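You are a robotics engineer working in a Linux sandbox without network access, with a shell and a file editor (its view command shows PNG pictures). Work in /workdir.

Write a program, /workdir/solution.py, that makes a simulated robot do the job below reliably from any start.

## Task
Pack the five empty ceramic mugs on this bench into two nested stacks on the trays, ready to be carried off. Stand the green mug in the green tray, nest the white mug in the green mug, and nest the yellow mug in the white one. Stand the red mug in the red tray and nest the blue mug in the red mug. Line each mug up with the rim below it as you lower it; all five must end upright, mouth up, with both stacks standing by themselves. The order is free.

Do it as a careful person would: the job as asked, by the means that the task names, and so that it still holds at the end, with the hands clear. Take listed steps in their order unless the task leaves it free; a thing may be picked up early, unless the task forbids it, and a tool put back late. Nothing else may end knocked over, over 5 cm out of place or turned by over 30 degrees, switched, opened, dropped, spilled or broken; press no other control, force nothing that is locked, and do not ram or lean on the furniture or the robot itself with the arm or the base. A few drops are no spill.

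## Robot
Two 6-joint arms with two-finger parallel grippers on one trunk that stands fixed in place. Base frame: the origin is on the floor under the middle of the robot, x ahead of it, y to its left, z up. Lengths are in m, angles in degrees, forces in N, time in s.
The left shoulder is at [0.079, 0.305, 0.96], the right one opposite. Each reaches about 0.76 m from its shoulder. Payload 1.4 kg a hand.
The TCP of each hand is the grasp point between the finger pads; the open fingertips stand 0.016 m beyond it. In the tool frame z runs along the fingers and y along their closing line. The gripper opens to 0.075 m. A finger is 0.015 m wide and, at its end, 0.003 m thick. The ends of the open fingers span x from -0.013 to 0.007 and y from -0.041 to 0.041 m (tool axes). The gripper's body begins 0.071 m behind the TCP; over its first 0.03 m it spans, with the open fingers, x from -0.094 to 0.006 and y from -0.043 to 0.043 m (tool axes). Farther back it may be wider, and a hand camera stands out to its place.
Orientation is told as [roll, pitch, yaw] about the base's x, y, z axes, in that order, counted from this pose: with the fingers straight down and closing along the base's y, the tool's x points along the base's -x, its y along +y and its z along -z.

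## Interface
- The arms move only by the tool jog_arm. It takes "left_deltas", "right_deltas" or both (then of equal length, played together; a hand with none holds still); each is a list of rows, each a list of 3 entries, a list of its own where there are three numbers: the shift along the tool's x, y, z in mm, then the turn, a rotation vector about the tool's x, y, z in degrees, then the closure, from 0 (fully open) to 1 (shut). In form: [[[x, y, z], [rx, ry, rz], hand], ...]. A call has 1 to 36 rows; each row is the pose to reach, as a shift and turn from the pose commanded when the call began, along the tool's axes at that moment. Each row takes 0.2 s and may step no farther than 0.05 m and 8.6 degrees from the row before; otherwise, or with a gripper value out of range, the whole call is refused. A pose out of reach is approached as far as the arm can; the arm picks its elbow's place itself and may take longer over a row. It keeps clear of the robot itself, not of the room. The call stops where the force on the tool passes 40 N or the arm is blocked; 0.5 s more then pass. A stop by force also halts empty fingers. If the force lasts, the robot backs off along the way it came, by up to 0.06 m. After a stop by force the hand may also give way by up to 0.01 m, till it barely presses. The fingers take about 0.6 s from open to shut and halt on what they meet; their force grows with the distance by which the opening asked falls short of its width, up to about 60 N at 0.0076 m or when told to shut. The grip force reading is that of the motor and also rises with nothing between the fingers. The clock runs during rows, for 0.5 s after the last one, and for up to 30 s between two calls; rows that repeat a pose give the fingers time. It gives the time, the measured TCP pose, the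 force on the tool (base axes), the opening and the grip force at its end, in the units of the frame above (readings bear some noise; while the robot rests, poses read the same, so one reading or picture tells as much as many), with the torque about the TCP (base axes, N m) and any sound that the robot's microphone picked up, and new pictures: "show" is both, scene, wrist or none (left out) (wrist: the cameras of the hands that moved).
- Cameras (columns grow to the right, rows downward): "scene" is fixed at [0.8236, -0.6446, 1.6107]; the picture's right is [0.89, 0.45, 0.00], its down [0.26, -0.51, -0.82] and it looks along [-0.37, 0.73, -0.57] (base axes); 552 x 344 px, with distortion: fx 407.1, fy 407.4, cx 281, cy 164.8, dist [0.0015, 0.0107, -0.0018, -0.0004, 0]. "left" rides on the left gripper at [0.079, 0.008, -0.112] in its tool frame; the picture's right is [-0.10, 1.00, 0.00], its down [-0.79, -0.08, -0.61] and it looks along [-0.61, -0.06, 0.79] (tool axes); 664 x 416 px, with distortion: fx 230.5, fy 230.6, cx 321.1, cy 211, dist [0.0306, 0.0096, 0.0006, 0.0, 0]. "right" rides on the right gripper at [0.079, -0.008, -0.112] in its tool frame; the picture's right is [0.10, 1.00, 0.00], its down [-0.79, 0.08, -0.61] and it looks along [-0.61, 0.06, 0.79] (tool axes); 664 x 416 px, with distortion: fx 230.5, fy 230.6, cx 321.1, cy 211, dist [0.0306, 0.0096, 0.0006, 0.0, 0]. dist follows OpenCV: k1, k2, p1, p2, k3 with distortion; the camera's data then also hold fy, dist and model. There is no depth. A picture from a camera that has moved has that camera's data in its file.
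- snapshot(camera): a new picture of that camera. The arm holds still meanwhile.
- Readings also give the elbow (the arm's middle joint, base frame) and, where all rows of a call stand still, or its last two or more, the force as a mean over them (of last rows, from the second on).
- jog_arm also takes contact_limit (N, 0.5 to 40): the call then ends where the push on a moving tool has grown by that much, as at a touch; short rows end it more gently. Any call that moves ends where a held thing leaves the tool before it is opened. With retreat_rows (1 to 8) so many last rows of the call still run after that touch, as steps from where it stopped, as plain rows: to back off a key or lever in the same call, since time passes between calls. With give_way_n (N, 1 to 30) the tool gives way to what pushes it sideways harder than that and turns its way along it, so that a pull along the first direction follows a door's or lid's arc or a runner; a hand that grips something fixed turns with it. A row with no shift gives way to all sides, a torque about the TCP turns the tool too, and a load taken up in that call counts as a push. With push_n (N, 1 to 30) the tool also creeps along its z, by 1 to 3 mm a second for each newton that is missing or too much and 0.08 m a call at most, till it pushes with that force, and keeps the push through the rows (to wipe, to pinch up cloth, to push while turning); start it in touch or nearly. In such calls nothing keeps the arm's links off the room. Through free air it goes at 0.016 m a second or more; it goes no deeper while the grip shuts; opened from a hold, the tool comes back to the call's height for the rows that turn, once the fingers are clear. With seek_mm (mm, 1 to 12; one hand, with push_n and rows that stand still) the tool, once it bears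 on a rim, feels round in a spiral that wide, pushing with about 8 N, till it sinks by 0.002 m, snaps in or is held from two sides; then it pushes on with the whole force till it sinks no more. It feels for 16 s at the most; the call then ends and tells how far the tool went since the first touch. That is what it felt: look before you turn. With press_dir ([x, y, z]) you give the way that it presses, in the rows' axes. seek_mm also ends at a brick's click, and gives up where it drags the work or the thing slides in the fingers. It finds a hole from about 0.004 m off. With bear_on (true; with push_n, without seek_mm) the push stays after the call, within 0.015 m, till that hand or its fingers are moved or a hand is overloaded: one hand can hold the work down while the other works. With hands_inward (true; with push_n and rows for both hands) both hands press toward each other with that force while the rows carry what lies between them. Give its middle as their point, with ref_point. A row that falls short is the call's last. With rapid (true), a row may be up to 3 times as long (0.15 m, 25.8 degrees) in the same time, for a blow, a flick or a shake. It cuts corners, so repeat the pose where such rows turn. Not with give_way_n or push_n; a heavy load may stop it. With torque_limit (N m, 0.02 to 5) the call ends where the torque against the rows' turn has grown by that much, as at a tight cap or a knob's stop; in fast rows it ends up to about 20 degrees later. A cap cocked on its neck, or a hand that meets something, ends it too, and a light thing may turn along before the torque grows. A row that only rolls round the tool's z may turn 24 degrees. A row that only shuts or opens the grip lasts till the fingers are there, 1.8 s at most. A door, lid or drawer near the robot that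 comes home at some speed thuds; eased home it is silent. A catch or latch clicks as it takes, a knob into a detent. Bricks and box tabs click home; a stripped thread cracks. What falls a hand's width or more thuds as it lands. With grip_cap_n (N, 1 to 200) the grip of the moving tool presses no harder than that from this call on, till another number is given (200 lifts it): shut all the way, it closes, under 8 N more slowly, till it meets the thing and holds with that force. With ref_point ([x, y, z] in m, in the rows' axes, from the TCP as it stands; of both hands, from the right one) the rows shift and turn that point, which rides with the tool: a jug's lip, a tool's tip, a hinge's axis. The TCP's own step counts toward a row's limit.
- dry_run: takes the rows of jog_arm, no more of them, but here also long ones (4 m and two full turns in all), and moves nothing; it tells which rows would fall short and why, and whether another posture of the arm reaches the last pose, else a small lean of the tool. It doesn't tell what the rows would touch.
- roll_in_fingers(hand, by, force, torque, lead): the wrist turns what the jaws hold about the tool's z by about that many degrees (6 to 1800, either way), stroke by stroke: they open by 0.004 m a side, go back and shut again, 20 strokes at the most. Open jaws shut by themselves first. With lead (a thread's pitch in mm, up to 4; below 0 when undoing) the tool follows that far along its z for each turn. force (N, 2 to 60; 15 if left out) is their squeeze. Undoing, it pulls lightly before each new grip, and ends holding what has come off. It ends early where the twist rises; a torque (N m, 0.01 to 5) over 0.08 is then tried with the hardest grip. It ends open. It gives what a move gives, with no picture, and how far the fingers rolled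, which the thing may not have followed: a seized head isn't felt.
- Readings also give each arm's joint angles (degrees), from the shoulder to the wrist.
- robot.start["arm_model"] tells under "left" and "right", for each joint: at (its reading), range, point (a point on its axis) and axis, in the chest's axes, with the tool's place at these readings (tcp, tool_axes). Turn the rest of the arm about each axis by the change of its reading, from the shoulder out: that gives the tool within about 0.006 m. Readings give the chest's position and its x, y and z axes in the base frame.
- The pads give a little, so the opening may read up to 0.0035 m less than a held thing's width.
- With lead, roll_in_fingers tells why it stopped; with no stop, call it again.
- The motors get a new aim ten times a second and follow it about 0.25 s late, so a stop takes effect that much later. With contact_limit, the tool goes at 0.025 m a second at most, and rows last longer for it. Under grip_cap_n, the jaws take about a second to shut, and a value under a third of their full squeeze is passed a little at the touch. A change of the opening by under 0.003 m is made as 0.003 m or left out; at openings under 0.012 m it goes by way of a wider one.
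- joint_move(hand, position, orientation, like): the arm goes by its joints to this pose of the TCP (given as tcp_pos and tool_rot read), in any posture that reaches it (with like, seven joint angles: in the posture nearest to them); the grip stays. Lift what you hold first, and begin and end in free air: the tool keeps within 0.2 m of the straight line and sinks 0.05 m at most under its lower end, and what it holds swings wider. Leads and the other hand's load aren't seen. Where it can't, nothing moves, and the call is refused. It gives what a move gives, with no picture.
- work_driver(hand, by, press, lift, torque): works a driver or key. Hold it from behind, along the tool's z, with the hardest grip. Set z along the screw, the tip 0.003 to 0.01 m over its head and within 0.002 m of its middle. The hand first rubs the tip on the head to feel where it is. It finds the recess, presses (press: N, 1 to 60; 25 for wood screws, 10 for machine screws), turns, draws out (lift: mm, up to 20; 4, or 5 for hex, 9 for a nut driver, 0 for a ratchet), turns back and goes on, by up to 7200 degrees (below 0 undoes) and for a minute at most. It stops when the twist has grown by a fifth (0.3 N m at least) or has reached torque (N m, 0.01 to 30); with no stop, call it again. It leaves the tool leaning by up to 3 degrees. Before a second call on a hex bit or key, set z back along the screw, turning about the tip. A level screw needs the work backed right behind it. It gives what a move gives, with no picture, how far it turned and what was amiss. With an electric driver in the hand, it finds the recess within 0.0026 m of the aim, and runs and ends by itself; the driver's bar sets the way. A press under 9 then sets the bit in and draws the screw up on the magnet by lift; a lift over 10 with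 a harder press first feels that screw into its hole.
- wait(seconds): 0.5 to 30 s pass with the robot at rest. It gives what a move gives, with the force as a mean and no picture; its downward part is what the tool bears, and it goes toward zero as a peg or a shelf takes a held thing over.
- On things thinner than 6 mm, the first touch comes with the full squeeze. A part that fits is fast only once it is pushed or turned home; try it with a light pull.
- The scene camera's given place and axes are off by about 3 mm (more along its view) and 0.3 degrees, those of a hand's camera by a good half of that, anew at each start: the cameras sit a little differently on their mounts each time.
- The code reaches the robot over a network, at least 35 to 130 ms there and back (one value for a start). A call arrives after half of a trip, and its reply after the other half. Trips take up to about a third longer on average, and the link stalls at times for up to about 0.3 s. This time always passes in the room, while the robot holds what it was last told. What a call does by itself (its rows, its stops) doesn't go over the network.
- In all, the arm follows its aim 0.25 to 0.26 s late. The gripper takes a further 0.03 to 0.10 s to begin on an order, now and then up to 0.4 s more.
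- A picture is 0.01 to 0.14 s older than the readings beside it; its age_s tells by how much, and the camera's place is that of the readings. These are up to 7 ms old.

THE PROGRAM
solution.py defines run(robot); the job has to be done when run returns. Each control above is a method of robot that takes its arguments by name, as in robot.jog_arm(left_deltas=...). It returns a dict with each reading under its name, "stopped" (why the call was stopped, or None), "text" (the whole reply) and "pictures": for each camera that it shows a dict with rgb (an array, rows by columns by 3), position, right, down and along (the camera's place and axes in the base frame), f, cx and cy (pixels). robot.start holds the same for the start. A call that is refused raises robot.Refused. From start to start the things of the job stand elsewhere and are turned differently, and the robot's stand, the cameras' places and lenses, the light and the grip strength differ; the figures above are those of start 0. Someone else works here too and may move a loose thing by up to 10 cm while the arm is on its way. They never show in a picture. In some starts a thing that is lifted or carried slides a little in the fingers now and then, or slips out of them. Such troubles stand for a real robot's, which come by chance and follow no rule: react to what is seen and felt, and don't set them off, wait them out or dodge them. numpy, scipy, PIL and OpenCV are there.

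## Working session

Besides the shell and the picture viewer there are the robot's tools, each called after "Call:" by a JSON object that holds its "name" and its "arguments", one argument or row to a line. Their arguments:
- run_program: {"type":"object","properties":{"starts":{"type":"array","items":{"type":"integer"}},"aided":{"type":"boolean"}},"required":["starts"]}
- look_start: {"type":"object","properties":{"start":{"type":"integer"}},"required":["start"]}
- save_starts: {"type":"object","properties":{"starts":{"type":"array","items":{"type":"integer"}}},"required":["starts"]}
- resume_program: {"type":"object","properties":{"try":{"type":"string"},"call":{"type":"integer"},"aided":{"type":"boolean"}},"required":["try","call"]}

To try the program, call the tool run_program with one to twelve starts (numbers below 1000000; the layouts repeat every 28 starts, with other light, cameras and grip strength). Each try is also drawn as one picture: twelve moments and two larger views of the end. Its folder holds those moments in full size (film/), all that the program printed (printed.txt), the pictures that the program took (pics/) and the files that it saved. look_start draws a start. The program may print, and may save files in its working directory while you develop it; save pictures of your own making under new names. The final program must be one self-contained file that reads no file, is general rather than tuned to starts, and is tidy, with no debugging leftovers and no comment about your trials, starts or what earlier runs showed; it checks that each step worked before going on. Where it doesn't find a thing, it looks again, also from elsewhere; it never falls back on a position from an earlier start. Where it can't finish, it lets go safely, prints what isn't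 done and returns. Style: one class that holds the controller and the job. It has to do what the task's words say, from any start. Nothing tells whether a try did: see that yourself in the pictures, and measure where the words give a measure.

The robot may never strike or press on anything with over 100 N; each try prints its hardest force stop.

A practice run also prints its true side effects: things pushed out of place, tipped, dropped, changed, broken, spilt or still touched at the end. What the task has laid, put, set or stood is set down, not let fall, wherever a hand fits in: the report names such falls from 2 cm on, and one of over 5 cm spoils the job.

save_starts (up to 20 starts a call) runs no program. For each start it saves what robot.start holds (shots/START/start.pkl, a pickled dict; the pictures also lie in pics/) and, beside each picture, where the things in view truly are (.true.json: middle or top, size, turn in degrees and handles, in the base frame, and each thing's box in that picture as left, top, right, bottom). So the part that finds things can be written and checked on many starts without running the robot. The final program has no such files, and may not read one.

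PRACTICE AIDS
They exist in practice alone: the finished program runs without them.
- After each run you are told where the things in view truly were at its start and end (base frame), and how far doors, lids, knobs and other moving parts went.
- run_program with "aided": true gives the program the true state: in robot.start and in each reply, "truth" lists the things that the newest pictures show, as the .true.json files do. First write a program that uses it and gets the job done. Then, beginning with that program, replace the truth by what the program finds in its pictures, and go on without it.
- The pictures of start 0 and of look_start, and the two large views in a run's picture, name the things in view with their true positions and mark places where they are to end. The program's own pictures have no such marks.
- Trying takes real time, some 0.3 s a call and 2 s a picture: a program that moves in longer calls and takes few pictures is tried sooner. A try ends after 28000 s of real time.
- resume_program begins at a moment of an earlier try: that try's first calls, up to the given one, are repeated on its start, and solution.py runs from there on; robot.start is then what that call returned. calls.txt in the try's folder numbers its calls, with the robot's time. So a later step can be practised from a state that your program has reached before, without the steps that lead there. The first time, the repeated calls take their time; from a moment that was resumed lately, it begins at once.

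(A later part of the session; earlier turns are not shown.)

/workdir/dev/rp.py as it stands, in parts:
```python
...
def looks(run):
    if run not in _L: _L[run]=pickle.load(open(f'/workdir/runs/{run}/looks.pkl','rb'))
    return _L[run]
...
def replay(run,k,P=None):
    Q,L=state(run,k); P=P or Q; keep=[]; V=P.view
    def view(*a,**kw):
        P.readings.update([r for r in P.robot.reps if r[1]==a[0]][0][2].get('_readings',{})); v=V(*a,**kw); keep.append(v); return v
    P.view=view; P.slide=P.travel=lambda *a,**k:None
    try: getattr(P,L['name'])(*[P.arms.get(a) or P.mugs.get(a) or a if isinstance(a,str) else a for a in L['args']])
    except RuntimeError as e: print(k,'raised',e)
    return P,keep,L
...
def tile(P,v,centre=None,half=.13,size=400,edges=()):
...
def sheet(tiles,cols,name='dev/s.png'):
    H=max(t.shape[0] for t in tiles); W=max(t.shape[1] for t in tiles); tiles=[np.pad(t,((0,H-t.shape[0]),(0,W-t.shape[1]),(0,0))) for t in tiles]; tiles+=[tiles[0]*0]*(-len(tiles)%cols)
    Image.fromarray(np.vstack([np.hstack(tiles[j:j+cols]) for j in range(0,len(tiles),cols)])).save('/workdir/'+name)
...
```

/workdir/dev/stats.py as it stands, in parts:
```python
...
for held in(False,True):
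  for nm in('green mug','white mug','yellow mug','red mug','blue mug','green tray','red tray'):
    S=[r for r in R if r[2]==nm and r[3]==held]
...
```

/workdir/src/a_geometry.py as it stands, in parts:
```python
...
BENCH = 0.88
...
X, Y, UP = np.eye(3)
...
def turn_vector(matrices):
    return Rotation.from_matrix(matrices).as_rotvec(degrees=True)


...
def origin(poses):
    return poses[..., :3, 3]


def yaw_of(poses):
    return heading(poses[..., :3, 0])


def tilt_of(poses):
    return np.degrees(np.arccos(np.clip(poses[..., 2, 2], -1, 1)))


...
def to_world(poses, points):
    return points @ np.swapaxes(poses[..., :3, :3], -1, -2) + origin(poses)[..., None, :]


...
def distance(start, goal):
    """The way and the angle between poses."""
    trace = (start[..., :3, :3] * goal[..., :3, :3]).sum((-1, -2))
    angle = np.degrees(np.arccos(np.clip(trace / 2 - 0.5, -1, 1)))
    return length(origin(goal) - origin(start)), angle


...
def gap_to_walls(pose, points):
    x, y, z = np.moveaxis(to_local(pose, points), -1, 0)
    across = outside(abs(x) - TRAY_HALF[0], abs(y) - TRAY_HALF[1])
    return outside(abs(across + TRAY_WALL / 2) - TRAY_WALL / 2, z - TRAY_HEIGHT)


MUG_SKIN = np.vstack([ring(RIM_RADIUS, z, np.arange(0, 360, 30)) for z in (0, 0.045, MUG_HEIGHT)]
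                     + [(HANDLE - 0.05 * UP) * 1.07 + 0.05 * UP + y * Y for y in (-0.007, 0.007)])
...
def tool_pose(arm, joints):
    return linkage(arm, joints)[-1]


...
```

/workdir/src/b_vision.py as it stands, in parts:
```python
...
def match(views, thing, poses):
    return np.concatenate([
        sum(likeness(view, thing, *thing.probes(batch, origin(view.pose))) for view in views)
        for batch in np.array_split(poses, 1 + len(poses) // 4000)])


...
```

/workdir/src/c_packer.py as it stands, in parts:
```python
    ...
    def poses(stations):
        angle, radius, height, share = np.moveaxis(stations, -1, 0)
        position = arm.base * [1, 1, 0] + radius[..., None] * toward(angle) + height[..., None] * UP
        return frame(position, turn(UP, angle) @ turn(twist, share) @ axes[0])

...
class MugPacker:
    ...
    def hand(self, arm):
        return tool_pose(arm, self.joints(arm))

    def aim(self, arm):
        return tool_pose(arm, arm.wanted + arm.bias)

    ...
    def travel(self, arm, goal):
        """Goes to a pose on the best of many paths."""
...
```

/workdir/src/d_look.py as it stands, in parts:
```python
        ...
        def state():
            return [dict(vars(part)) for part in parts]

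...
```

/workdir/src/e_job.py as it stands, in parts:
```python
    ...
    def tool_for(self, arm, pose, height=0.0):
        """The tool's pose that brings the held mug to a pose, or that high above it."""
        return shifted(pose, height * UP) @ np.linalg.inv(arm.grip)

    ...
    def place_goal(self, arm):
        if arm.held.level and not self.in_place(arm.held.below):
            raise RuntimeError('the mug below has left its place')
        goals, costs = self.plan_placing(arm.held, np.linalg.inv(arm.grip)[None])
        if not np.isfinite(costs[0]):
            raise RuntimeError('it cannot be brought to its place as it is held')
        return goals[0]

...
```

Call:
{"name": "run_program", "arguments": {
  "starts": [122,123,124,125,126,127,128,129,130],
  "aided": true
}}

```text
start 122: the program ran to its end; ended at 473 s after 232 calls; force stops 0; side effects: none; picture: runs/034_start122/film.png
truly, at the start (base frame, m): mug middle [0.471, 0.133, 0.927], turned -78.0 degrees; passed tray top [0.65, 0.099, 0.883], turned 0.0 degrees; mug middle [0.525, 0.393, 0.927], turned -148.0 degrees; mug middle [0.431, -0.051, 0.927], turned 110.0 degrees; mug middle [0.441, -0.236, 0.927], turned -45.0 degrees; repair tray top [0.65, -0.181, 0.883], turned 0.0 degrees; mug middle [0.637, -0.356, 0.927], turned 133.0 degrees; record bench beige drawer middle [0.555, 0.405, 0.757], slid to 0.0 (shut 0.0, open 0.34); record bench black drawer middle [0.555, -0.175, 0.757], slid to 0.0 (shut 0.0, open 0.34); record cleaner pump button middle [0.682, 0.325, 1.014], slid to -0.0 (shut 0.0, open 0.003); passed tray middle [0.65, 0.099, 0.895], turned 0.0 degrees; repair tray middle [0.65, -0.181, 0.895], turned 0.0 degrees
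truly, at the end (base frame, m): mug middle [0.64, 0.106, 0.931], turned 160.0 degrees; passed tray top [0.65, 0.099, 0.883], turned 0.0 degrees; mug middle [0.64, 0.105, 1.023], turned 162.0 degrees; mug middle [0.642, 0.104, 1.115], turned 159.0 degrees; mug middle [0.637, -0.182, 0.931], turned -168.0 degrees; repair tray top [0.65, -0.181, 0.883], turned 0.0 degrees; mug middle [0.636, -0.182, 1.023], turned -169.0 degrees; record cleaner vacuum switch middle [0.672, 0.385, 1.022], turned to -0.0 degrees (shut 0.0, open 50.0); record cleaner pump button middle [0.682, 0.325, 1.014], slid to -0.0 (shut 0.0, open 0.003); repair tray middle [0.65, -0.181, 0.895], turned 0.0 degrees; velvet lips middle [0.761, 0.325, 1.034], slid to -0.0 (shut 0.0, open 0.005); passed tray middle [0.65, 0.099, 0.895], turned 0.0 degrees; record bench beige drawer middle [0.555, 0.405, 0.757], slid to 0.0 (shut 0.0, open 0.34); record bench black drawer middle [0.555, -0.175, 0.757], slid to 0.0 (shut 0.0, open 0.34)
truly, parts that move: record bench beige drawer slides from 0 (shut) to 340 (open) mm: 0 at the start, 0 to 0 on the way, 0 at the end; record bench black drawer slides from 0 (shut) to 340 (open) mm: 0 at the start, 0 to 0 on the way, 0 at the end; record cleaner pump button slides from 0 (shut) to 3 (open) mm: -0 at the start, -0 to -0 on the way, -0 at the end; record cleaner vacuum switch turns from 0 (shut) to 50 (open) degrees: -0 at the start, -0 to -0 on the way, -0 at the end; velvet lips slides from 0 (shut) to 5 (open) mm: -0 at the start, -0 to -0 on the way, -0 at the end; suction wand turns from 0 (shut) to 85 (open) degrees: 0 at the start, 0 to 0 on the way, 0 at the end; record cleaner platter turns from 0 (shut) to 360 (open) degrees: 0 at the start, 0 to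 0 on the way, 0 at the end; record cleaner motor switch turns from 0 (shut) to 50 (open) degrees: -0 at the start, -0 to -0 on the way, -0 at the end
Both stacks stand.

start 123: the program ran to its end; ended at 824 s after 330 calls; force stops 0; side effects: none; picture: runs/034_start123/film.png
truly, at the start (base frame, m): mug middle [0.435, 0.028, 0.927], turned 90.0 degrees; passed tray top [0.595, 0.03, 0.883], turned 0.0 degrees; mug middle [0.482, 0.29, 0.927], turned 57.0 degrees; mug middle [0.499, -0.11, 0.927], turned 3.0 degrees; mug middle [0.435, -0.268, 0.927], turned -90.0 degrees; repair tray top [0.67, -0.271, 0.883], turned -5.0 degrees; mug middle [0.604, -0.434, 0.927], turned 26.0 degrees; record bench beige drawer middle [0.555, 0.305, 0.757], slid to 0.0 (shut 0.0, open 0.34); record bench black drawer middle [0.555, -0.275, 0.757], slid to 0.0 (shut 0.0, open 0.34); velvet brush middle [0.507, 0.605, 0.896], turned -90.0 degrees; repair tray middle [0.67, -0.271, 0.895], turned -5.0 degrees; passed tray middle [0.595, 0.03, 0.895], turned 0.0 degrees; record cleaner pump button middle [0.682, 0.225, 1.014], slid to -0.0 (shut 0.0, open 0.003)
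truly, at the end (base frame, m): mug middle [0.583, 0.028, 0.931], turned 153.0 degrees; passed tray top [0.595, 0.03, 0.883], turned 0.0 degrees; mug middle [0.583, 0.028, 1.022], turned 154.0 degrees; mug middle [0.581, 0.03, 1.114], turned 154.0 degrees; mug middle [0.657, -0.28, 0.931], turned -175.0 degrees; repair tray top [0.67, -0.271, 0.883], turned -5.0 degrees; mug middle [0.657, -0.279, 1.023], turned -177.0 degrees; record cleaner vacuum switch middle [0.672, 0.285, 1.022], turned to -0.0 degrees (shut 0.0, open 50.0); record cleaner pump button middle [0.682, 0.225, 1.014], slid to -0.0 (shut 0.0, open 0.003); repair tray middle [0.67, -0.271, 0.895], turned -5.0 degrees; velvet lips middle [0.761, 0.225, 1.034], slid to -0.0 (shut 0.0, open 0.005); velvet brush middle [0.507, 0.605, 0.896], turned -90.0 degrees; record cleaner motor switch middle [0.672, 0.555, 1.022], turned to -0.0 degrees (shut 0.0, open 50.0); record bench beige drawer middle [0.555, 0.305, 0.757], slid to 0.0 (shut 0.0, open 0.34); record bench black drawer middle [0.555, -0.275, 0.757], slid to 0.0 (shut 0.0, open 0.34); passed tray middle [0.595, 0.03, 0.895], turned 0.0 degrees
truly, parts that move: record bench beige drawer slides from 0 (shut) to 340 (open) mm: 0 at the start, 0 to 0 on the way, 0 at the end; record bench black drawer slides from 0 (shut) to 340 (open) mm: 0 at the start, 0 to 0 on the way, 0 at the end; record cleaner pump button slides from 0 (shut) to 3 (open) mm: -0 at the start, -0 to -0 on the way, -0 at the end; velvet lips slides from 0 (shut) to 5 (open) mm: -0 at the start, -0 to -0 on the way, -0 at the end; record cleaner vacuum switch turns from 0 (shut) to 50 (open) degrees: -0 at the start, -0 to -0 on the way, -0 at the end; record cleaner motor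 switch turns from 0 (shut) to 50 (open) degrees: -0 at the start, -0 to -0 on the way, -0 at the end; suction wand turns from 0 (shut) to 85 (open) degrees: 0 at the start, 0 to 0 on the way, 0 at the end; record cleaner platter turns from 0 (shut) to 360 (open) degrees: 0 at the start, 0 to 0 on the way, 0 at the end
Setback with the green mug: it has slipped out of the fingers
Both stacks stand.

start 124: the program ran to its end; ended at 1277 s after 350 calls; force stops 0; side effects: mug0 tipped; repair tray was pushed out of place; picture: runs/034_start124/film.png
truly, at the start (base frame, m): mug middle [0.535, 0.228, 0.927], turned 90.0 degrees; passed tray top [0.695, 0.23, 0.883], turned 0.0 degrees; mug middle [0.621, 0.516, 0.927], turned -96.0 degrees; mug middle [0.57, 0.076, 0.927], turned 175.0 degrees; mug middle [0.603, -0.101, 0.927], turned 64.0 degrees; repair tray top [0.777, 0.004, 0.883], turned 82.0 degrees; mug middle [0.534, -0.34, 0.927], turned -80.0 degrees; passed tray middle [0.695, 0.23, 0.895], turned 0.0 degrees; record bench beige drawer middle [0.655, 0.505, 0.757], slid to 0.0 (shut 0.0, open 0.34); record cleaner pump button middle [0.782, 0.425, 1.014], slid to -0.0 (shut 0.0, open 0.003); record bench black drawer middle [0.655, -0.075, 0.757], slid to 0.0 (shut 0.0, open 0.34)
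truly, at the end (base frame, m): mug middle [0.678, 0.23, 0.931], turned 175.0 degrees; passed tray top [0.695, 0.23, 0.883], turned 0.0 degrees; mug middle [0.677, 0.231, 1.023], turned 173.0 degrees; mug middle [0.677, 0.23, 1.114], turned 175.0 degrees; mug middle [0.735, -0.045, 0.925], turned -163.0 degrees; repair tray top [0.859, 0.033, 0.883], turned 106.0 degrees; mug middle [0.534, -0.34, 0.927], turned -80.0 degrees; passed tray middle [0.695, 0.23, 0.895], turned 0.0 degrees
truly, parts that move: record bench beige drawer slides from 0 (shut) to 340 (open) mm: 0 at the start, 0 to 0 on the way, 0 at the end; record cleaner pump button slides from 0 (shut) to 3 (open) mm: -0 at the start, -0 to -0 on the way, -0 at the end; record bench black drawer slides from 0 (shut) to 340 (open) mm: 0 at the start, 0 to 0 on the way, 0 at the end; record cleaner vacuum switch turns from 0 (shut) to 50 (open) degrees: -0 at the start, -0 to -0 on the way, -0 at the end; velvet lips slides from 0 (shut) to 5 (open) mm: -0 at the start, -0 to -0 on the way, -0 at the end; suction wand turns from 0 (shut) to 85 (open) degrees: 0 at the start, 0 to 0 on the way, 0 at the end; record cleaner platter turns from 0 (shut) to 360 (open) degrees: 0 at the start, 0 to 0 on the way, 0 at the end; record cleaner motor switch turns from 0 (shut) to 50 (open) degrees: -0 at the start, -0 to -0 on the way, -0 at the end
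Setback with the red mug: it cannot be brought to its place as it is held
Setback with the red mug: it is not where it was
Setback with the red mug: it lies where no hand can turn it
Setback with the red mug: it lies where no hand can turn it
Setback with the red mug: it lies where no hand can turn it
Setback with the red mug: it lies where no hand can turn it
Setback with the red mug: it lies where no hand can turn it
Setback with the red mug: its place cannot be reached
Not in place: red mug, blue mug

start 125: the program ran to its end; ended at 749 s after 294 calls; force stops 0; side effects: none; picture: runs/034_start125/film.png
truly, at the start (base frame, m): mug middle [0.385, 0.299, 0.927], turned 76.0 degrees; passed tray top [0.672, 0.092, 0.883], turned -172.0 degrees; mug middle [0.581, 0.369, 0.927], turned 151.0 degrees; mug middle [0.47, 0.05, 0.927], turned 3.0 degrees; mug middle [0.382, -0.21, 0.927], turned -77.0 degrees; repair tray top [0.6, -0.108, 0.883], turned 0.0 degrees; mug middle [0.681, -0.29, 0.927], turned 45.0 degrees; record cleaner pump button middle [0.632, 0.475, 1.014], slid to -0.0 (shut 0.0, open 0.003); record bench beige drawer middle [0.505, 0.555, 0.757], slid to 0.0 (shut 0.0, open 0.34); repair tray middle [0.6, -0.108, 0.895], turned 0.0 degrees; record bench black drawer middle [0.505, -0.025, 0.757], slid to 0.0 (shut 0.0, open 0.34)
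truly, at the end (base frame, m): mug middle [0.658, 0.091, 0.931], turned 159.0 degrees; passed tray top [0.672, 0.092, 0.883], turned -172.0 degrees; mug middle [0.658, 0.091, 1.023], turned 161.0 degrees; mug middle [0.657, 0.092, 1.114], turned 161.0 degrees; mug middle [0.588, -0.111, 0.931], turned -160.0 degrees; repair tray top [0.6, -0.108, 0.883], turned 0.0 degrees; mug middle [0.588, -0.111, 1.023], turned -162.0 degrees; record cleaner pump button middle [0.632, 0.475, 1.014], slid to -0.0 (shut 0.0, open 0.003); record cleaner vacuum switch middle [0.622, 0.535, 1.022], turned to -0.0 degrees (shut 0.0, open 50.0); repair tray middle [0.6, -0.108, 0.895], turned 0.0 degrees; velvet lips middle [0.711, 0.475, 1.034], slid to -0.0 (shut 0.0, open 0.005); suction wand middle [0.75, 0.476, 1.043], turned to 0.0 degrees (shut 0.0, open 85.0); passed tray middle [0.672, 0.092, 0.895], turned -172.0 degrees
truly, parts that move: record cleaner pump button slides from 0 (shut) to 3 (open) mm: -0 at the start, -0 to -0 on the way, -0 at the end; record bench beige drawer slides from 0 (shut) to 340 (open) mm: 0 at the start, 0 to 0 on the way, 0 at the end; record bench black drawer slides from 0 (shut) to 340 (open) mm: 0 at the start, 0 to 0 on the way, 0 at the end; suction wand turns from 0 (shut) to 85 (open) degrees: 0 at the start, 0 to 0 on the way, 0 at the end; record cleaner vacuum switch turns from 0 (shut) to 50 (open) degrees: -0 at the start, -0 to -0 on the way, -0 at the end; velvet lips slides from 0 (shut) to 5 (open) mm: -0 at the start, -0 to -0 on the way, -0 at the end; record cleaner platter turns from 0 (shut) to 360 (open) degrees: 0 at the start, 0 to 0 on the way, 0 at the end
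Both stacks stand.

start 126: the program ran to its end; ended at 673 s after 283 calls; force stops 0; side effects: none; picture: runs/034_start126/film.png
truly, at the start (base frame, m): mug middle [0.434, 0.108, 0.927], turned 118.0 degrees; passed tray top [0.715, 0.044, 0.883], turned 19.0 degrees; mug middle [0.553, 0.367, 0.927], turned -173.0 degrees; mug middle [0.499, -0.083, 0.927], turned -18.0 degrees; mug middle [0.444, -0.251, 0.927], turned -100.0 degrees; repair tray top [0.714, -0.227, 0.883], turned -5.0 degrees; mug middle [0.528, -0.406, 0.927], turned -75.0 degrees; record bench beige drawer middle [0.555, 0.305, 0.757], slid to 0.0 (shut 0.0, open 0.34); record bench black drawer middle [0.555, -0.275, 0.757], slid to 0.0 (shut 0.0, open 0.34); velvet brush middle [0.507, 0.605, 0.896], turned -90.0 degrees; record cleaner pump button middle [0.682, 0.225, 1.014], slid to -0.0 (shut 0.0, open 0.003); repair tray middle [0.714, -0.227, 0.895], turned -5.0 degrees
truly, at the end (base frame, m): mug middle [0.693, 0.049, 0.931], turned 167.0 degrees; passed tray top [0.715, 0.044, 0.883], turned 19.0 degrees; mug middle [0.693, 0.051, 1.023], turned 162.0 degrees; mug middle [0.693, 0.053, 1.114], turned 158.0 degrees; mug middle [0.702, -0.229, 0.931], turned -175.0 degrees; repair tray top [0.714, -0.227, 0.883], turned -5.0 degrees; mug middle [0.702, -0.229, 1.023], turned -172.0 degrees; record cleaner vacuum switch middle [0.672, 0.285, 1.022], turned to -0.0 degrees (shut 0.0, open 50.0); record cleaner pump button middle [0.682, 0.225, 1.014], slid to -0.0 (shut 0.0, open 0.003); velvet brush middle [0.507, 0.605, 0.896], turned -90.0 degrees; record bench beige drawer middle [0.555, 0.305, 0.757], slid to 0.0 (shut 0.0, open 0.34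); record cleaner motor switch middle [0.672, 0.555, 1.022], turned to -0.0 degrees (shut 0.0, open 50.0); velvet lips middle [0.761, 0.225, 1.034], slid to -0.0 (shut 0.0, open 0.005); record bench black drawer middle [0.555, -0.275, 0.757], slid to 0.0 (shut 0.0, open 0.34); repair tray middle [0.714, -0.227, 0.895], turned -5.0 degrees
truly, parts that move: record bench beige drawer slides from 0 (shut) to 340 (open) mm: 0 at the start, 0 to 0 on the way, 0 at the end; record bench black drawer slides from 0 (shut) to 340 (open) mm: 0 at the start, 0 to 0 on the way, 0 at the end; record cleaner pump button slides from 0 (shut) to 3 (open) mm: -0 at the start, -0 to -0 on the way, -0 at the end; velvet lips slides from 0 (shut) to 5 (open) mm: -0 at the start, -0 to -0 on the way, -0 at the end; record cleaner vacuum switch turns from 0 (shut) to 50 (open) degrees: -0 at the start, -0 to -0 on the way, -0 at the end; record cleaner motor switch turns from 0 (shut) to 50 (open) degrees: -0 at the start, -0 to -0 on the way, -0 at the end; suction wand turns from 0 (shut) to 85 (open) degrees: 0 at the start, 0 to 0 on the way, 0 at the end; record cleaner platter turns from 0 (shut) to 360 (open) degrees: 0 at the start, 0 to 0 on the way, 0 at the end
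Setback with the blue mug: it has slipped out of the fingers
Both stacks stand.

start 127: the program ran to its end; ended at 998 s after 306 calls; force stops 0; side effects: mug1 broken; picture: runs/034_start127/film.png
truly, at the start (base frame, m): mug middle [0.471, 0.306, 0.927], turned 98.0 degrees; passed tray top [0.702, 0.288, 0.883], turned -93.0 degrees; mug middle [0.517, 0.527, 0.927], turned 47.0 degrees; mug middle [0.423, 0.169, 0.927], turned 12.0 degrees; mug middle [0.44, -0.049, 0.927], turned -49.0 degrees; repair tray top [0.627, -0.026, 0.883], turned -92.0 degrees; mug middle [0.458, -0.219, 0.927], turned 1.0 degrees; record bench black drawer middle [0.505, 0.075, 0.757], slid to 0.0 (shut 0.0, open 0.34); passed tray middle [0.702, 0.288, 0.895], turned -93.0 degrees; repair tray middle [0.627, -0.026, 0.895], turned -92.0 degrees; record bench beige drawer middle [0.505, 0.655, 0.757], slid to 0.0 (shut 0.0, open 0.34); record cleaner pump button middle [0.632, 0.575, 1.014], slid to -0.0 (shut 0.0, open 0.003)
truly, at the end (base frame, m): mug middle [0.688, 0.279, 0.931], turned -146.0 degrees; passed tray top [0.702, 0.288, 0.883], turned -93.0 degrees; mug middle [0.685, 0.289, 1.023], turned 179.0 degrees; mug middle [0.685, 0.291, 1.114], turned 178.0 degrees; mug middle [0.622, -0.031, 0.931], turned -153.0 degrees; repair tray top [0.627, -0.026, 0.883], turned -92.0 degrees; mug middle [177.795, 11.263, -59.965], turned -156.0 degrees; repair tray middle [0.627, -0.026, 0.895], turned -92.0 degrees; record bench black drawer middle [0.505, 0.075, 0.757], slid to 0.0 (shut 0.0, open 0.34)
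truly, parts that move: record bench black drawer slides from 0 (shut) to 340 (open) mm: 0 at the start, 0 to 0 on the way, 0 at the end; record bench beige drawer slides from 0 (shut) to 340 (open) mm: 0 at the start, 0 to 0 on the way, 0 at the end; record cleaner pump button slides from 0 (shut) to 3 (open) mm: -0 at the start, -0 to -0 on the way, -0 at the end; record cleaner vacuum switch turns from 0 (shut) to 50 (open) degrees: -0 at the start, -0 to -0 on the way, -0 at the end; velvet lips slides from 0 (shut) to 5 (open) mm: -0 at the start, -0 to -0 on the way, -0 at the end; suction wand turns from 0 (shut) to 85 (open) degrees: 0 at the start, 0 to 0 on the way, 0 at the end; record cleaner platter turns from 0 (shut) to 360 (open) degrees: 0 at the start, 0 to 0 on the way, 0 at the end; record cleaner motor switch turns from 0 (shut) to 50 (open) degrees: -0 at the start, -0 to -0 on the way, -0 at the end
Setback with the blue mug: it has slipped out of the fingers
Not in place: blue mug

start 128: the program ran to its end; ended at 977 s after 350 calls; force stops 0; side effects: none; picture: runs/034_start128/film.png
truly, at the start (base frame, m): mug middle [0.383, 0.188, 0.927], turned -105.0 degrees; passed tray top [0.678, 0.144, 0.883], turned 65.0 degrees; mug middle [0.483, 0.357, 0.927], turned -92.0 degrees; mug middle [0.468, 0.028, 0.927], turned -93.0 degrees; mug middle [0.428, -0.167, 0.927], turned -92.0 degrees; repair tray top [0.662, -0.099, 0.883], turned 5.0 degrees; mug middle [0.636, -0.364, 0.927], turned 155.0 degrees; record bench beige drawer middle [0.505, 0.455, 0.757], slid to 0.0 (shut 0.0, open 0.34); record bench black drawer middle [0.505, -0.125, 0.757], slid to 0.0 (shut 0.0, open 0.34); record cleaner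 pump button middle [0.632, 0.375, 1.014], slid to -0.0 (shut 0.0, open 0.003); repair tray middle [0.662, -0.099, 0.895], turned 5.0 degrees; velvet brush middle [0.457, 0.755, 0.896], turned -90.0 degrees
truly, at the end (base frame, m): mug middle [0.67, 0.143, 0.931], turned -178.0 degrees; passed tray top [0.678, 0.144, 0.883], turned 65.0 degrees; mug middle [0.67, 0.149, 1.022], turned 164.0 degrees; mug middle [0.667, 0.151, 1.114], turned 164.0 degrees; mug middle [0.648, -0.101, 0.931], turned -161.0 degrees; repair tray top [0.662, -0.099, 0.883], turned 5.0 degrees; mug middle [0.648, -0.101, 1.023], turned -159.0 degrees; record cleaner pump button middle [0.632, 0.375, 1.014], slid to -0.0 (shut 0.0, open 0.003); record cleaner vacuum switch middle [0.622, 0.435, 1.022], turned to -0.0 degrees (shut 0.0, open 50.0); velvet lips middle [0.711, 0.375, 1.034], slid to -0.0 (shut 0.0, open 0.005); suction wand middle [0.75, 0.376, 1.043], turned to 0.0 degrees (shut 0.0, open 85.0); record bench beige drawer middle [0.505, 0.455, 0.757], slid to 0.0 (shut 0.0, open 0.34); passed tray middle [0.678, 0.144, 0.895], turned 65.0 degrees; repair tray middle [0.662, -0.099, 0.895], turned 5.0 degrees
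truly, parts that move: record bench beige drawer slides from 0 (shut) to 340 (open) mm: 0 at the start, 0 to 0 on the way, 0 at the end; record bench black drawer slides from 0 (shut) to 340 (open) mm: 0 at the start, 0 to 0 on the way, 0 at the end; record cleaner pump button slides from 0 (shut) to 3 (open) mm: -0 at the start, -0 to -0 on the way, -0 at the end; suction wand turns from 0 (shut) to 85 (open) degrees: 0 at the start, 0 to 0 on the way, 0 at the end; record cleaner vacuum switch turns from 0 (shut) to 50 (open) degrees: -0 at the start, -0 to -0 on the way, -0 at the end; velvet lips slides from 0 (shut) to 5 (open) mm: -0 at the start, -0 to -0 on the way, -0 at the end; record cleaner platter turns from 0 (shut) to 360 (open) degrees: 0 at the start, 0 to 0 on the way, 0 at the end; record cleaner motor switch turns from 0 (shut) to 50 (open) degrees: -0 at the start, -0 to -0 on the way, -0 at the end
Both stacks stand.

start 129: the program ran to its end; ended at 787 s after 355 calls; force stops 0; side effects: none; picture: runs/034_start129/film.png
truly, at the start (base frame, m): mug middle [0.476, 0.334, 0.927], turned 87.0 degrees; passed tray top [0.709, 0.366, 0.883], turned 161.0 degrees; mug middle [0.482, 0.49, 0.927], turned 157.0 degrees; mug middle [0.47, 0.146, 0.927], turned -111.0 degrees; mug middle [0.463, -0.019, 0.927], turned -78.0 degrees; repair tray top [0.731, 0.073, 0.883], turned -76.0 degrees; mug middle [0.595, -0.264, 0.927], turned 174.0 degrees; record bench beige drawer middle [0.555, 0.605, 0.757], slid to 0.0 (shut 0.0, open 0.34); velvet brush middle [0.507, 0.905, 0.896], turned -90.0 degrees; record bench black drawer middle [0.555, 0.025, 0.757], slid to 0.0 (shut 0.0, open 0.34)
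truly, at the end (base frame, m): mug middle [0.677, 0.361, 0.931], turned -174.0 degrees; passed tray top [0.709, 0.366, 0.883], turned 161.0 degrees; mug middle [0.676, 0.361, 1.022], turned -174.0 degrees; mug middle [0.672, 0.361, 1.115], turned -175.0 degrees; mug middle [0.716, 0.042, 0.931], turned -147.0 degrees; repair tray top [0.731, 0.073, 0.883], turned -76.0 degrees; mug middle [0.715, 0.044, 1.024], turned -153.0 degrees; record cleaner pump button middle [0.682, 0.525, 1.014], slid to -0.0 (shut 0.0, open 0.003); passed tray middle [0.709, 0.366, 0.895], turned 161.0 degrees; record cleaner vacuum switch middle [0.672, 0.585, 1.022], turned to -0.0 degrees (shut 0.0, open 50.0)
truly, parts that move: record bench beige drawer slides from 0 (shut) to 340 (open) mm: 0 at the start, 0 to 0 on the way, 0 at the end; record bench black drawer slides from 0 (shut) to 340 (open) mm: 0 at the start, 0 to 0 on the way, 0 at the end; record cleaner pump button slides from 0 (shut) to 3 (open) mm: -0 at the start, -0 to -0 on the way, -0 at the end; record cleaner vacuum switch turns from 0 (shut) to 50 (open) degrees: -0 at the start, -0 to -0 on the way, -0 at the end; velvet lips slides from 0 (shut) to 5 (open) mm: -0 at the start, -0 to -0 on the way, -0 at the end; suction wand turns from 0 (shut) to 85 (open) degrees: 0 at the start, 0 to 0 on the way, 0 at the end; record cleaner platter turns from 0 (shut) to 360 (open) degrees: 0 at the start, 0 to 0 on the way, 0 at the end
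Both stacks stand.

start 130: the program ran to its end; ended at 739 s after 266 calls; force stops 0; side effects: none; picture: runs/034_start130/film.png
truly, at the start (base frame, m): mug middle [0.435, 0.128, 0.927], turned 90.0 degrees; passed tray top [0.595, 0.13, 0.883], turned 0.0 degrees; mug middle [0.524, 0.297, 0.927], turned 134.0 degrees; mug middle [0.44, -0.04, 0.927], turned 161.0 degrees; mug middle [0.471, -0.208, 0.927], turned -62.0 degrees; repair tray top [0.674, -0.163, 0.883], turned -16.0 degrees; mug middle [0.512, -0.36, 0.927], turned -63.0 degrees; record bench beige drawer middle [0.555, 0.405, 0.757], slid to 0.0 (shut 0.0, open 0.34); record bench black drawer middle [0.555, -0.175, 0.757], slid to 0.0 (shut 0.0, open 0.34); passed tray middle [0.595, 0.13, 0.895], turned 0.0 degrees; repair tray middle [0.674, -0.163, 0.895], turned -16.0 degrees
truly, at the end (base frame, m): mug middle [0.584, 0.136, 0.931], turned 161.0 degrees; passed tray top [0.595, 0.13, 0.883], turned 0.0 degrees; mug middle [0.584, 0.136, 1.022], turned 162.0 degrees; mug middle [0.582, 0.136, 1.114], turned 162.0 degrees; mug middle [0.66, -0.17, 0.931], turned -167.0 degrees; repair tray top [0.674, -0.163, 0.883], turned -16.0 degrees; mug middle [0.659, -0.17, 1.023], turned -167.0 degrees; record cleaner vacuum switch middle [0.672, 0.385, 1.022], turned to -0.0 degrees (shut 0.0, open 50.0); record cleaner pump button middle [0.682, 0.325, 1.014], slid to -0.0 (shut 0.0, open 0.003); passed tray middle [0.595, 0.13, 0.895], turned 0.0 degrees; repair tray middle [0.674, -0.163, 0.895], turned -16.0 degrees; record bench beige drawer middle [0.555, 0.405, 0.757], slid to 0.0 (shut 0.0, open 0.34); record bench black drawer middle [0.555, -0.175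, 0.757], slid to 0.0 (shut 0.0, open 0.34)
truly, parts that move: record bench beige drawer slides from 0 (shut) to 340 (open) mm: 0 at the start, 0 to 0 on the way, 0 at the end; record bench black drawer slides from 0 (shut) to 340 (open) mm: 0 at the start, 0 to 0 on the way, 0 at the end; record cleaner pump button slides from 0 (shut) to 3 (open) mm: -0 at the start, -0 to -0 on the way, -0 at the end; record cleaner vacuum switch turns from 0 (shut) to 50 (open) degrees: -0 at the start, -0 to -0 on the way, -0 at the end; velvet lips slides from 0 (shut) to 5 (open) mm: -0 at the start, -0 to -0 on the way, -0 at the end; suction wand turns from 0 (shut) to 85 (open) degrees: 0 at the start, 0 to 0 on the way, 0 at the end; record cleaner platter turns from 0 (shut) to 360 (open) degrees: 0 at the start, 0 to 0 on the way, 0 at the end
Both stacks stand.
```

```bash
cd /workdir; head -32 runs/034_start124/log.txt | cut -c1-200; echo ====; sed -n '/advance blue/,$p' runs/034_start127/log.txt | head -32 | cut -c1-200
```

```text
  7 survey#0 17s g167/228 w89/123 y156/238 r200/240 b134/156
  7 advance red
 10  look#1 1s
 14  look#2 1s
 14  pick right rim pitch 45 at [ 59.7 -11.5] yaw 60 to [ 54.3 -11.9] yaw 141
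 18   look#3 1s red~23mm/2° held w6.8 tilt1.7 z22 e94/130 pitch45
 21  look#4 1s red~55mm/81° held w6.5 tilt0.3 z28 e87/125 pitch45
 21  set_down 
 25   lower 
 27   let_go 
 31   look#5 3s red~9mm/9°
 31 advance red
 34  look#6 2s
 40  look#7 2s
 40  pick right handle pitch 65 at [ 55.1 -11.6] yaw 147 to [76.9 -3. ] yaw -153
 44   look#8 2s red~13mm/2° held w13.7 tilt1.7 z13 e97/118 pitch65
 47  look#9 3s red~190mm/66° held w13.7 tilt26.5 z15 e73/122 pitch91
     ! advance it cannot be brought to its place as it is held
 47 empty_hand 
 47 empty_hand 
 50  look#10 3s red~15mm/1° held w13.7 tilt27.8 z29 e79/131 pitch92
 50  put_aside 
 51   set_down 
 53    lower 
 55    let_go 
 59    look#11 2s
 64 review#12 4s g159/220 w88/118 y166/238 r202/240 b133/156
 64 advance green
 67  look#13 2s
 71  look#14 2s
 71  pick left rim pitch 35 at [53.5 21.1] yaw 90 to [54.3 36.1] yaw 172
 75   look#15 5s green~20mm/1° held w5.7 tilt1.0 z19 e66/125 pitch35
====
 53 advance blue
 56  look#11 5s
 59  look#12 2s
 59  pick right rim pitch 25 at [ 44.3 -22.1] yaw 3 to [ 44.3 -22.1] yaw -108
 63   look#13 4s blue~24mm/1° held w5.3 tilt1.3 z22 e76/124 pitch26
 67  look#14 1s blue~8mm/112° held w5.2 tilt0.4 z28 e83/123 pitch27
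 67  set_down 
 68   lower 
 70   let_go 
 74   look#15 1s blue~1mm/12°
 74 advance blue
 77  look#16 3s
 81  look#17 4s
 81  pick right handle pitch 55 at [ 44.4 -22.2] yaw -120 to [63.9 -2.4] yaw -155
 85   look#18 3s blue~12mm/2° held w13.8 tilt2.1 z11 e67/89 pitch55
 85  nest 
   STOP 86 stopped in row 9 (right hand): the held thing left the tool; the commanded pose is now the measured one
      ! nest it has slipped out of the fingers
     ! advance it has slipped out of the fingers
 87 empty_hand 
 87 empty_hand 
105 review#19 56s g151/205 w109/159 y175/232 r127/233P blue?
105 advance green
109  look#20 6s
114  look#21 6s
114  pick left rim pitch 25 at [47.3 28.5] yaw 99 to [47.4 28.5] yaw 178
118   look#22 6s green~27mm/1° held w5.9 tilt0.6 z26 e78/118 pitch25
121  look#23 7s green~6mm/79° held w5.9 tilt0.9 z24 e73/113 pitch24
121  set_down 
123   lower 
125   let_go 
129   look#24 9s green~6mm/6°
```

View /workdir/runs/034_start124/film.png

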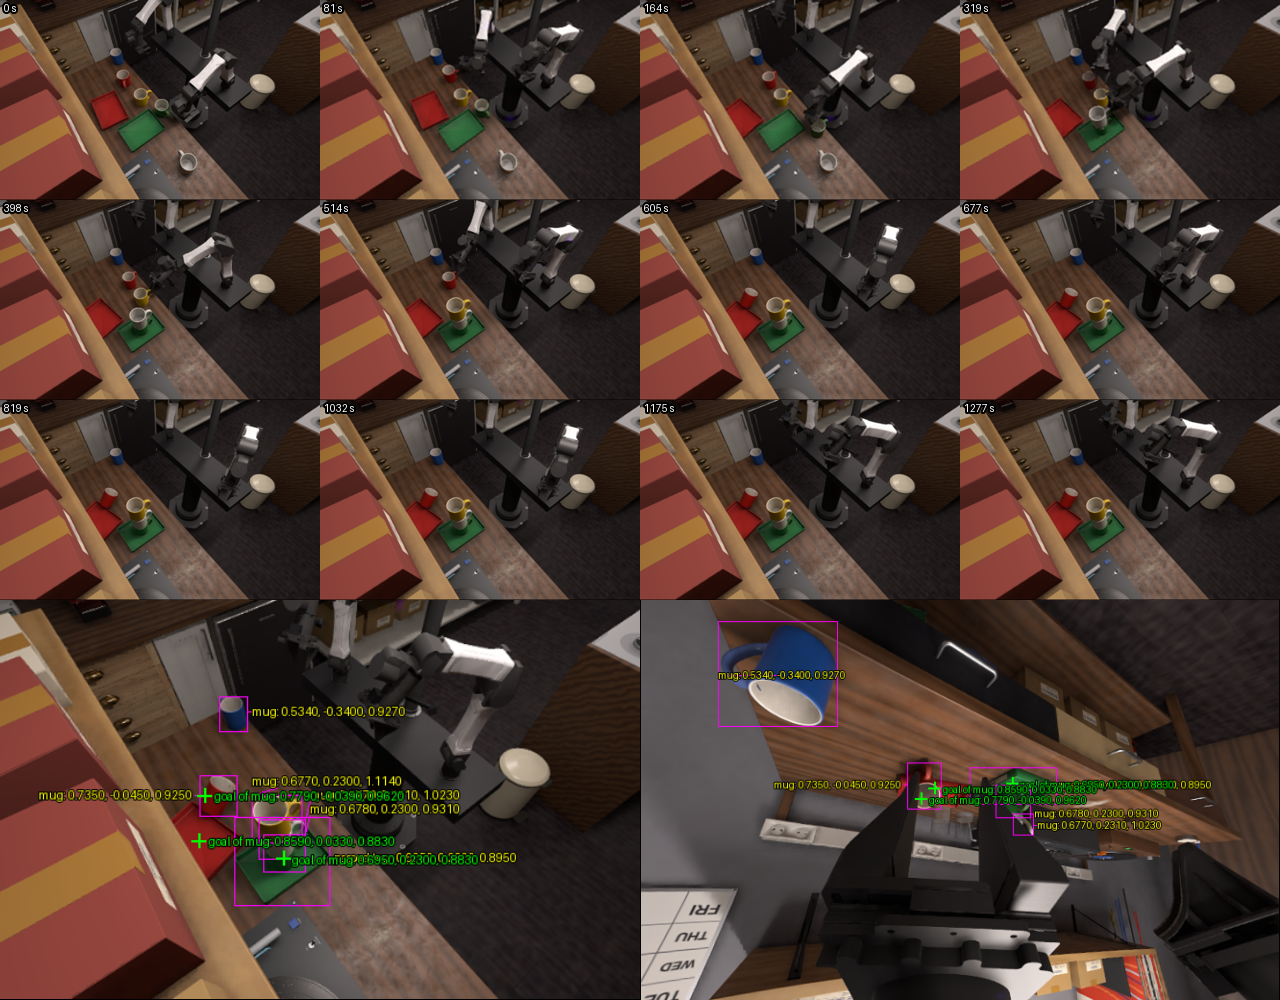

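```bash
cd /workdir && grep -n -A22 "advance red" runs/034_start124/log.txt | sed -n '/^[0-9]*.2[0-9][0-9] /,$p' | head -34 | cut -c1-170; cat > /tmp/u.py <<'E'
import sys,re; sys.path.insert(0,'/workdir/dev')
from bench import *
run='034_start124'
for k,L in enumerate(looks(run)):
    T=[t for n,c,r in L['reps'] for t in r.get('truth',[]) if t['name']=='repair tray' and 'top' in t]
    P,_=state(run,k,'after'); a=P.arms['right']
    if T and (k<14 or a.held or k==len(looks(run))-1): print(k,T[0]['top'],T[0]['yaw'],'est',100*origin(P.trays['red'].pose)[:2],'%.0f'%yaw_of(P.trays['red'].pose))
    if a.held and a.by_handle and tilt_of(a.held.pose)<6 and origin(a.held.pose)[2]<.91:
        rows=[]; P.play=lambda a,j,load=None: rows.append(j)
        P.travel(a,P.tool_for(a,P.place_goal(a),0.045)); poses=tool_pose(a,rows[0]); m=poses@a.grip
        print('  aim-hand',1000*(origin(P.aim(a))-origin(P.hand(a))))
        print('  h   ',' '.join('%3.0f'%(1000*(z-BENCH)) for z in origin(m)[:,2]))
        print('  wall',' '.join('%3.0f'%(1000*g) for g in gap_to_walls(P.trays['red'].pose,to_world(m,MUG_SKIN)).min(-1)))
        print('  x   ',' '.join('%3.0f'%(1000*g) for g in origin(m)[:,0]))
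E
python3 /tmp/u.py
```

```text
88:220 advance red
89-224  look#46 8s
90-228  look#47 8s
91-228  pick right handle pitch 65 at [57.7 -8. ] yaw -160 to [76.8 -4.3] yaw -154
92-232   look#48 7s red~5mm/2° held w13.7 tilt1.7 z5 e98/126 pitch65
93-235  look#49 10s red~197mm/5° held w13.7 tilt1.0 z56 e89/125 pitch65
94-235  set_down 
95-239   lower 
96-241   let_go 
97-245   look#50 6s
98-      ! set_down it is not where it was
99-     ! advance it is not where it was
100-245 empty_hand 
101-245 empty_hand 
102-260 review#51 127s red~175mm/91° g50/160P w64/110P y79/104P r76/171F91 b213/242
103:260 advance red
104-260  swivel 
105-      ! swivel it lies where no hand can turn it
106-     ! advance it lies where no hand can turn it
107-260 empty_hand 
108-260 empty_hand 
109-275 review#52 158s g49/160P w62/108P y82/113P r75/175F88 b212/242
110:275 advance red
111-275  swivel 
112-      ! swivel it lies where no hand can turn it
113-     ! advance it lies where no hand can turn it
114-275 empty_hand 
115-275 empty_hand 
116-290 review#53 152s g49/155P w63/105P y92/116P r73/175F88 b211/242
117:290 advance red
118-290  swivel 
119-      ! swivel it lies where no hand can turn it
120-     ! advance it lies where no hand can turn it
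121-290 empty_hand 
0 [0.777, 0.004, 0.883] 82.0 est [77.7  0.5] 83
1 [0.777, 0.004, 0.883] 82.0 est [78.   0.4] 83
2 [0.777, 0.004, 0.883] 82.0 est [78.1  0.4] 82
3 [0.777, 0.004, 0.883] 82.0 est [78.1  0.4] 82
4 [0.777, 0.004, 0.883] 82.0 est [78.1  0.4] 82
5 [0.777, 0.004, 0.883] 82.0 est [78.   0.4] 82
6 [0.777, 0.004, 0.883] 82.0 est [78.   0.4] 82
7 [0.777, 0.004, 0.883] 82.0 est [78.   0.4] 82
8 [0.777, 0.004, 0.883] 82.0 est [78.   0.4] 82
  aim-hand [-0.8  1.1 11.7]
  h     25  25  26  28  30  31  33  33  39  50  55  55  55  55  55  56  56  56  56  56  56  56  52  48
  wall 100  96  85  70  55  42  34  31  32  37  40  37  30  25  25  25  26  26  26  31  36  38  36  33
  x    550 553 563 578 593 607 616 619 619 619 619 622 632 647 665 686 708 728 745 758 766 769 769 769
9 [0.843, 0.024, 0.883] 100.0 est [78.   0.4] 82
10 [0.843, 0.024, 0.883] 100.0 est [78.   0.4] 82
11 [0.843, 0.024, 0.883] 100.0 est [78.   0.4] 82
12 [0.843, 0.024, 0.883] 100.0 est [78.   0.4] 82
13 [0.843, 0.024, 0.883] 100.0 est [78.   0.5] 82
48 [0.843, 0.024, 0.883] 100.0 est [78.1  0.5] 83
  aim-hand [ 0.1  0.6 17.7]
  h     25  26  29  32  33  38  49  54  54  54  54  54  54  54  54  54  54  54  51  48
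  wall  72  66  52  37  32  33  37  40  37  30  24  24  24  24  24  28  29  29  27  24
  x    578 584 599 614 621 621 621 621 624 635 651 671 694 716 737 753 764 768 768 768
49 [0.843, 0.024, 0.883] 100.0 est [78.1  0.5] 83
57 [0.859, 0.033, 0.883] 106.0 est [85.9  3.5] 106
```

```bash
cd /workdir && cat > dev/slides.py <<'E'
"""changes of the grip between looks"""
import sys,re; sys.path.insert(0,'/workdir/dev')
from bench import *
n=0
for run in sorted(os.listdir('runs')):
    if not re.match(sys.argv[1],run) or not os.path.exists(f'runs/{run}/looks.pkl'): continue
    Ls=looks(run); step=0
    for k in range(1,len(Ls)):
        A,_=state(run,k,'before'); B,_=state(run,k,'after'); Z,_=state(run,k-1,'after')
        for name,a in A.arms.items():
            b=B.arms[name]
            if a.held and b.held:
                step=step+1 if Z.arms[name].held else 0
                g0,g1=np.linalg.inv(a.grip),np.linalg.inv(b.grip); w,an=distance(g0,g1)
                drop=1000*(to_world(B.hand(b)@a.grip,MUG_SKIN)[:,2].min()-to_world(b.held.pose,MUG_SKIN)[:,2].min())
                n+=step==1
                if (w>.007 or an>6) : print(run,k,a.held.colour,'handle' if a.by_handle else 'rim','step',step,'d',1000*(origin(g1)-origin(g0)),'rot',turn_vector(g1[:3,:3]@g0[:3,:3].T),'drop %.0f'%drop,'sag %.0f'%(1000*(origin(A.aim(a))-origin(A.hand(a)))[2]))
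print(n,'carries')
E
python3 dev/slides.py '0(2[3-9]|3)' | sed 's/  */ /g'
```

```text
029_start113 38 white rim step 0 d [-0.3 7. -0.1] rot [0.4 0.9 0. ] drop -0 sag 1
029_start114 23 green rim step 0 d [-2.7 0. 17.3] rot [ 1.6 -3.5 -0.3] drop 22 sag -5
029_start117 33 white rim step 0 d [0.4 7.7 0. ] rot [-0.6 0.5 0. ] drop 0 sag -6
029_start119 15 blue handle step 1 d [-1.6 -1.7 16. ] rot [-4. 16.2 -0.7] drop 42 sag -8
029_start119 35 white rim step 0 d [-5.3 5. -0. ] rot [-1.3 -0.6 0.1] drop 0 sag -6
030_start112 3 red rim step 0 d [-0.1 -7.8 -0.2] rot [-1.7 -0.3 -0. ] drop 1 sag -1
030_start112 13 blue rim step 0 d [ -4. -13.9 -1.6] rot [ 3. -1.3 0.7] drop -1 sag 5
030_start114 33 white rim step 0 d [-1.4 8.7 -1.6] rot [-2.1 0.6 0.1] drop -0 sag 7
030_start115 27 white handle step 0 d [-8.5 -2.5 14.7] rot [0.8 3.9 0.1] drop 21 sag 5
030_start118 8 blue rim step 0 d [-1.3 2.5 13.2] rot [-0.3 -2.4 0.1] drop 16 sag -2
030_start119 29 white rim step 0 d [-5.6 5.7 -0.6] rot [-1.5 -0.5 0. ] drop -0 sag -5
030_start14 9 green handle step 0 d [-3.2 1.8 15.2] rot [-1.5 6.5 0.7] drop 26 sag -0
034_start123 48 white handle step 0 d [-5.3 -1.9 9.6] rot [ 0.6 12.7 -0.5] drop 30 sag -2
034_start124 9 red handle step 1 d [-0.2 -0.3 18.8] rot [-2.3 26.2 -0.9] drop 57 sag -6
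034_start124 25 white rim step 0 d [-7.7 2.8 0.5] rot [-3.9 -3.1 1.4] drop 0 sag 7
034_start126 14 blue handle step 0 d [-6.3 -0.7 9.2] rot [ 0.8 6.9 -0.1] drop 21 sag 4
034_start126 51 blue handle step 0 d [-3.9 1.8 17.1] rot [ 1.2 11.7 0.3] drop 35 sag -6
034_start127 32 white rim step 0 d [-3.9 -6. -0.9] rot [ 2.3 -0.3 -0.1] drop 0 sag 3
034_start129 17 blue handle step 4 d [-1.1 -0.2 -0.3] rot [-0. 7.3 -0.1] drop 13 sag 0
269 carries
```

```bash
cd /workdir && cat > /tmp/u.py <<'E'
import sys,re; sys.path.insert(0,'/workdir/dev')
import rp
from rp import *
run='034_start124'
F=rp.fit_edges
def spy(views,things,hidden):
    r=F(views,things,hidden); t=[t for t in things if t.name=='red tray'][0]
    print('   fit %.0f'%r,100*origin(t.pose)[:2],'%.0f'%yaw_of(t.pose),'%.0f/%d'%(t.found,t.in_view)); return r
rp.fit_edges=spy
tiles=[]
for k in (9,11,12,49):
    print(k); P,V,L=replay(run,k)
    if k in(9,12): tiles+=[tile(P,v) for v in (V[0],V[-1])]
sheet(tiles,2)
for run,k in(('034_start127',18),):
    P,_=state(run,k,'after'); a=P.arms['right']; rows=[]; P.play=lambda a,j,load=None: rows.append(j)
    P.travel(a,P.tool_for(a,P.place_goal(a),0.03)); m=tool_pose(a,rows[0])@a.grip
    print(P.brink,P.front)
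    for i in range(3): print(' '.join('%4.0f'%(1000*g) for g in (origin(m)-BENCH*UP)[:16,i]))
E
python3 /tmp/u.py; grep -h -B5 -A7 "held thing left" runs/034_start12[36]/log.txt | grep -E "pick|STOP|review" | cut -c1-150
```

```text
9
   fit 73 [78.   0.4] 82 5/39
   fit 91 [84.5  2.4] 100 28/47
   fit 71 [82.8  3.8] 73 5/43
   fit 78 [86.5  3.7] 101 19/50
   fit 92 [78.   0.4] 82 3/37
   fit 135 [78.   0.4] 82 4/38
   fit 83 [78.   0.4] 82 4/37
11
   fit 217 [78.   0.4] 82 2/35
   fit 233 [84.6  2.6] 101 22/43
   fit 225 [80.4  1.7] 102 12/41
12
   fit 517 [78.   0.4] 82 7/77
   fit 555 [84.3  2.5] 101 45/76
   fit 528 [80.6  1.9] 96 18/75
   fit 521 [83.9  0.7] 72 9/70
49
   fit 129 [78.1  0.5] 83 4/41
   fit 152 [84.6  2.7] 100 32/49
   fit 139 [80.6  2. ] 95 15/45
   fit 140 [87.6  3.2] 101 18/50
   fit 120 [78.1  0.5] 83 4/41
   fit 116 [78.1  0.5] 83 4/41
   fit 109 [78.1  0.5] 83 3/42
   fit 127 [78.1  0.5] 83 3/41
   fit 112 [78.1  0.5] 83 4/41
   fit 111 [78.1  0.5] 83 3/42
   fit 102 [78.1  0.5] 83 4/41
   fit 113 [78.1  0.5] 83 4/41
   fit 114 [78.1  0.5] 83 4/41
0.3964072479612581 0.33000000000000007
 445  446  451  458  467  476  486  494  501  506  509  511  512  513  516  527
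-222 -220 -215 -206 -195 -181 -165 -149 -132 -117 -103  -93  -87  -85  -83  -78
  25   27   31   38   47   57   69   81   93  104  113  119  124  125  125  125
131  pick left handle pitch 55 at [43.2  1.9] yaw 96 to [59.2  3.4] yaw 153
   STOP 136 stopped in row 7 (left hand): the held thing left the tool; the commanded pose is now the measured one
145 review#29 15s g97/141F0 w96/144 y115/185 r82/182P b166/201P
 65  pick right handle pitch 55 at [ 48.9 -30.8] yaw -166 to [ 71.7 -22.8] yaw -174
   STOP 70 stopped in row 7 (right hand): the held thing left the tool; the commanded pose is now the measured one
 79 review#15 18s g149/209 w115/188 y176/234 r120/216P b131/146F89
```

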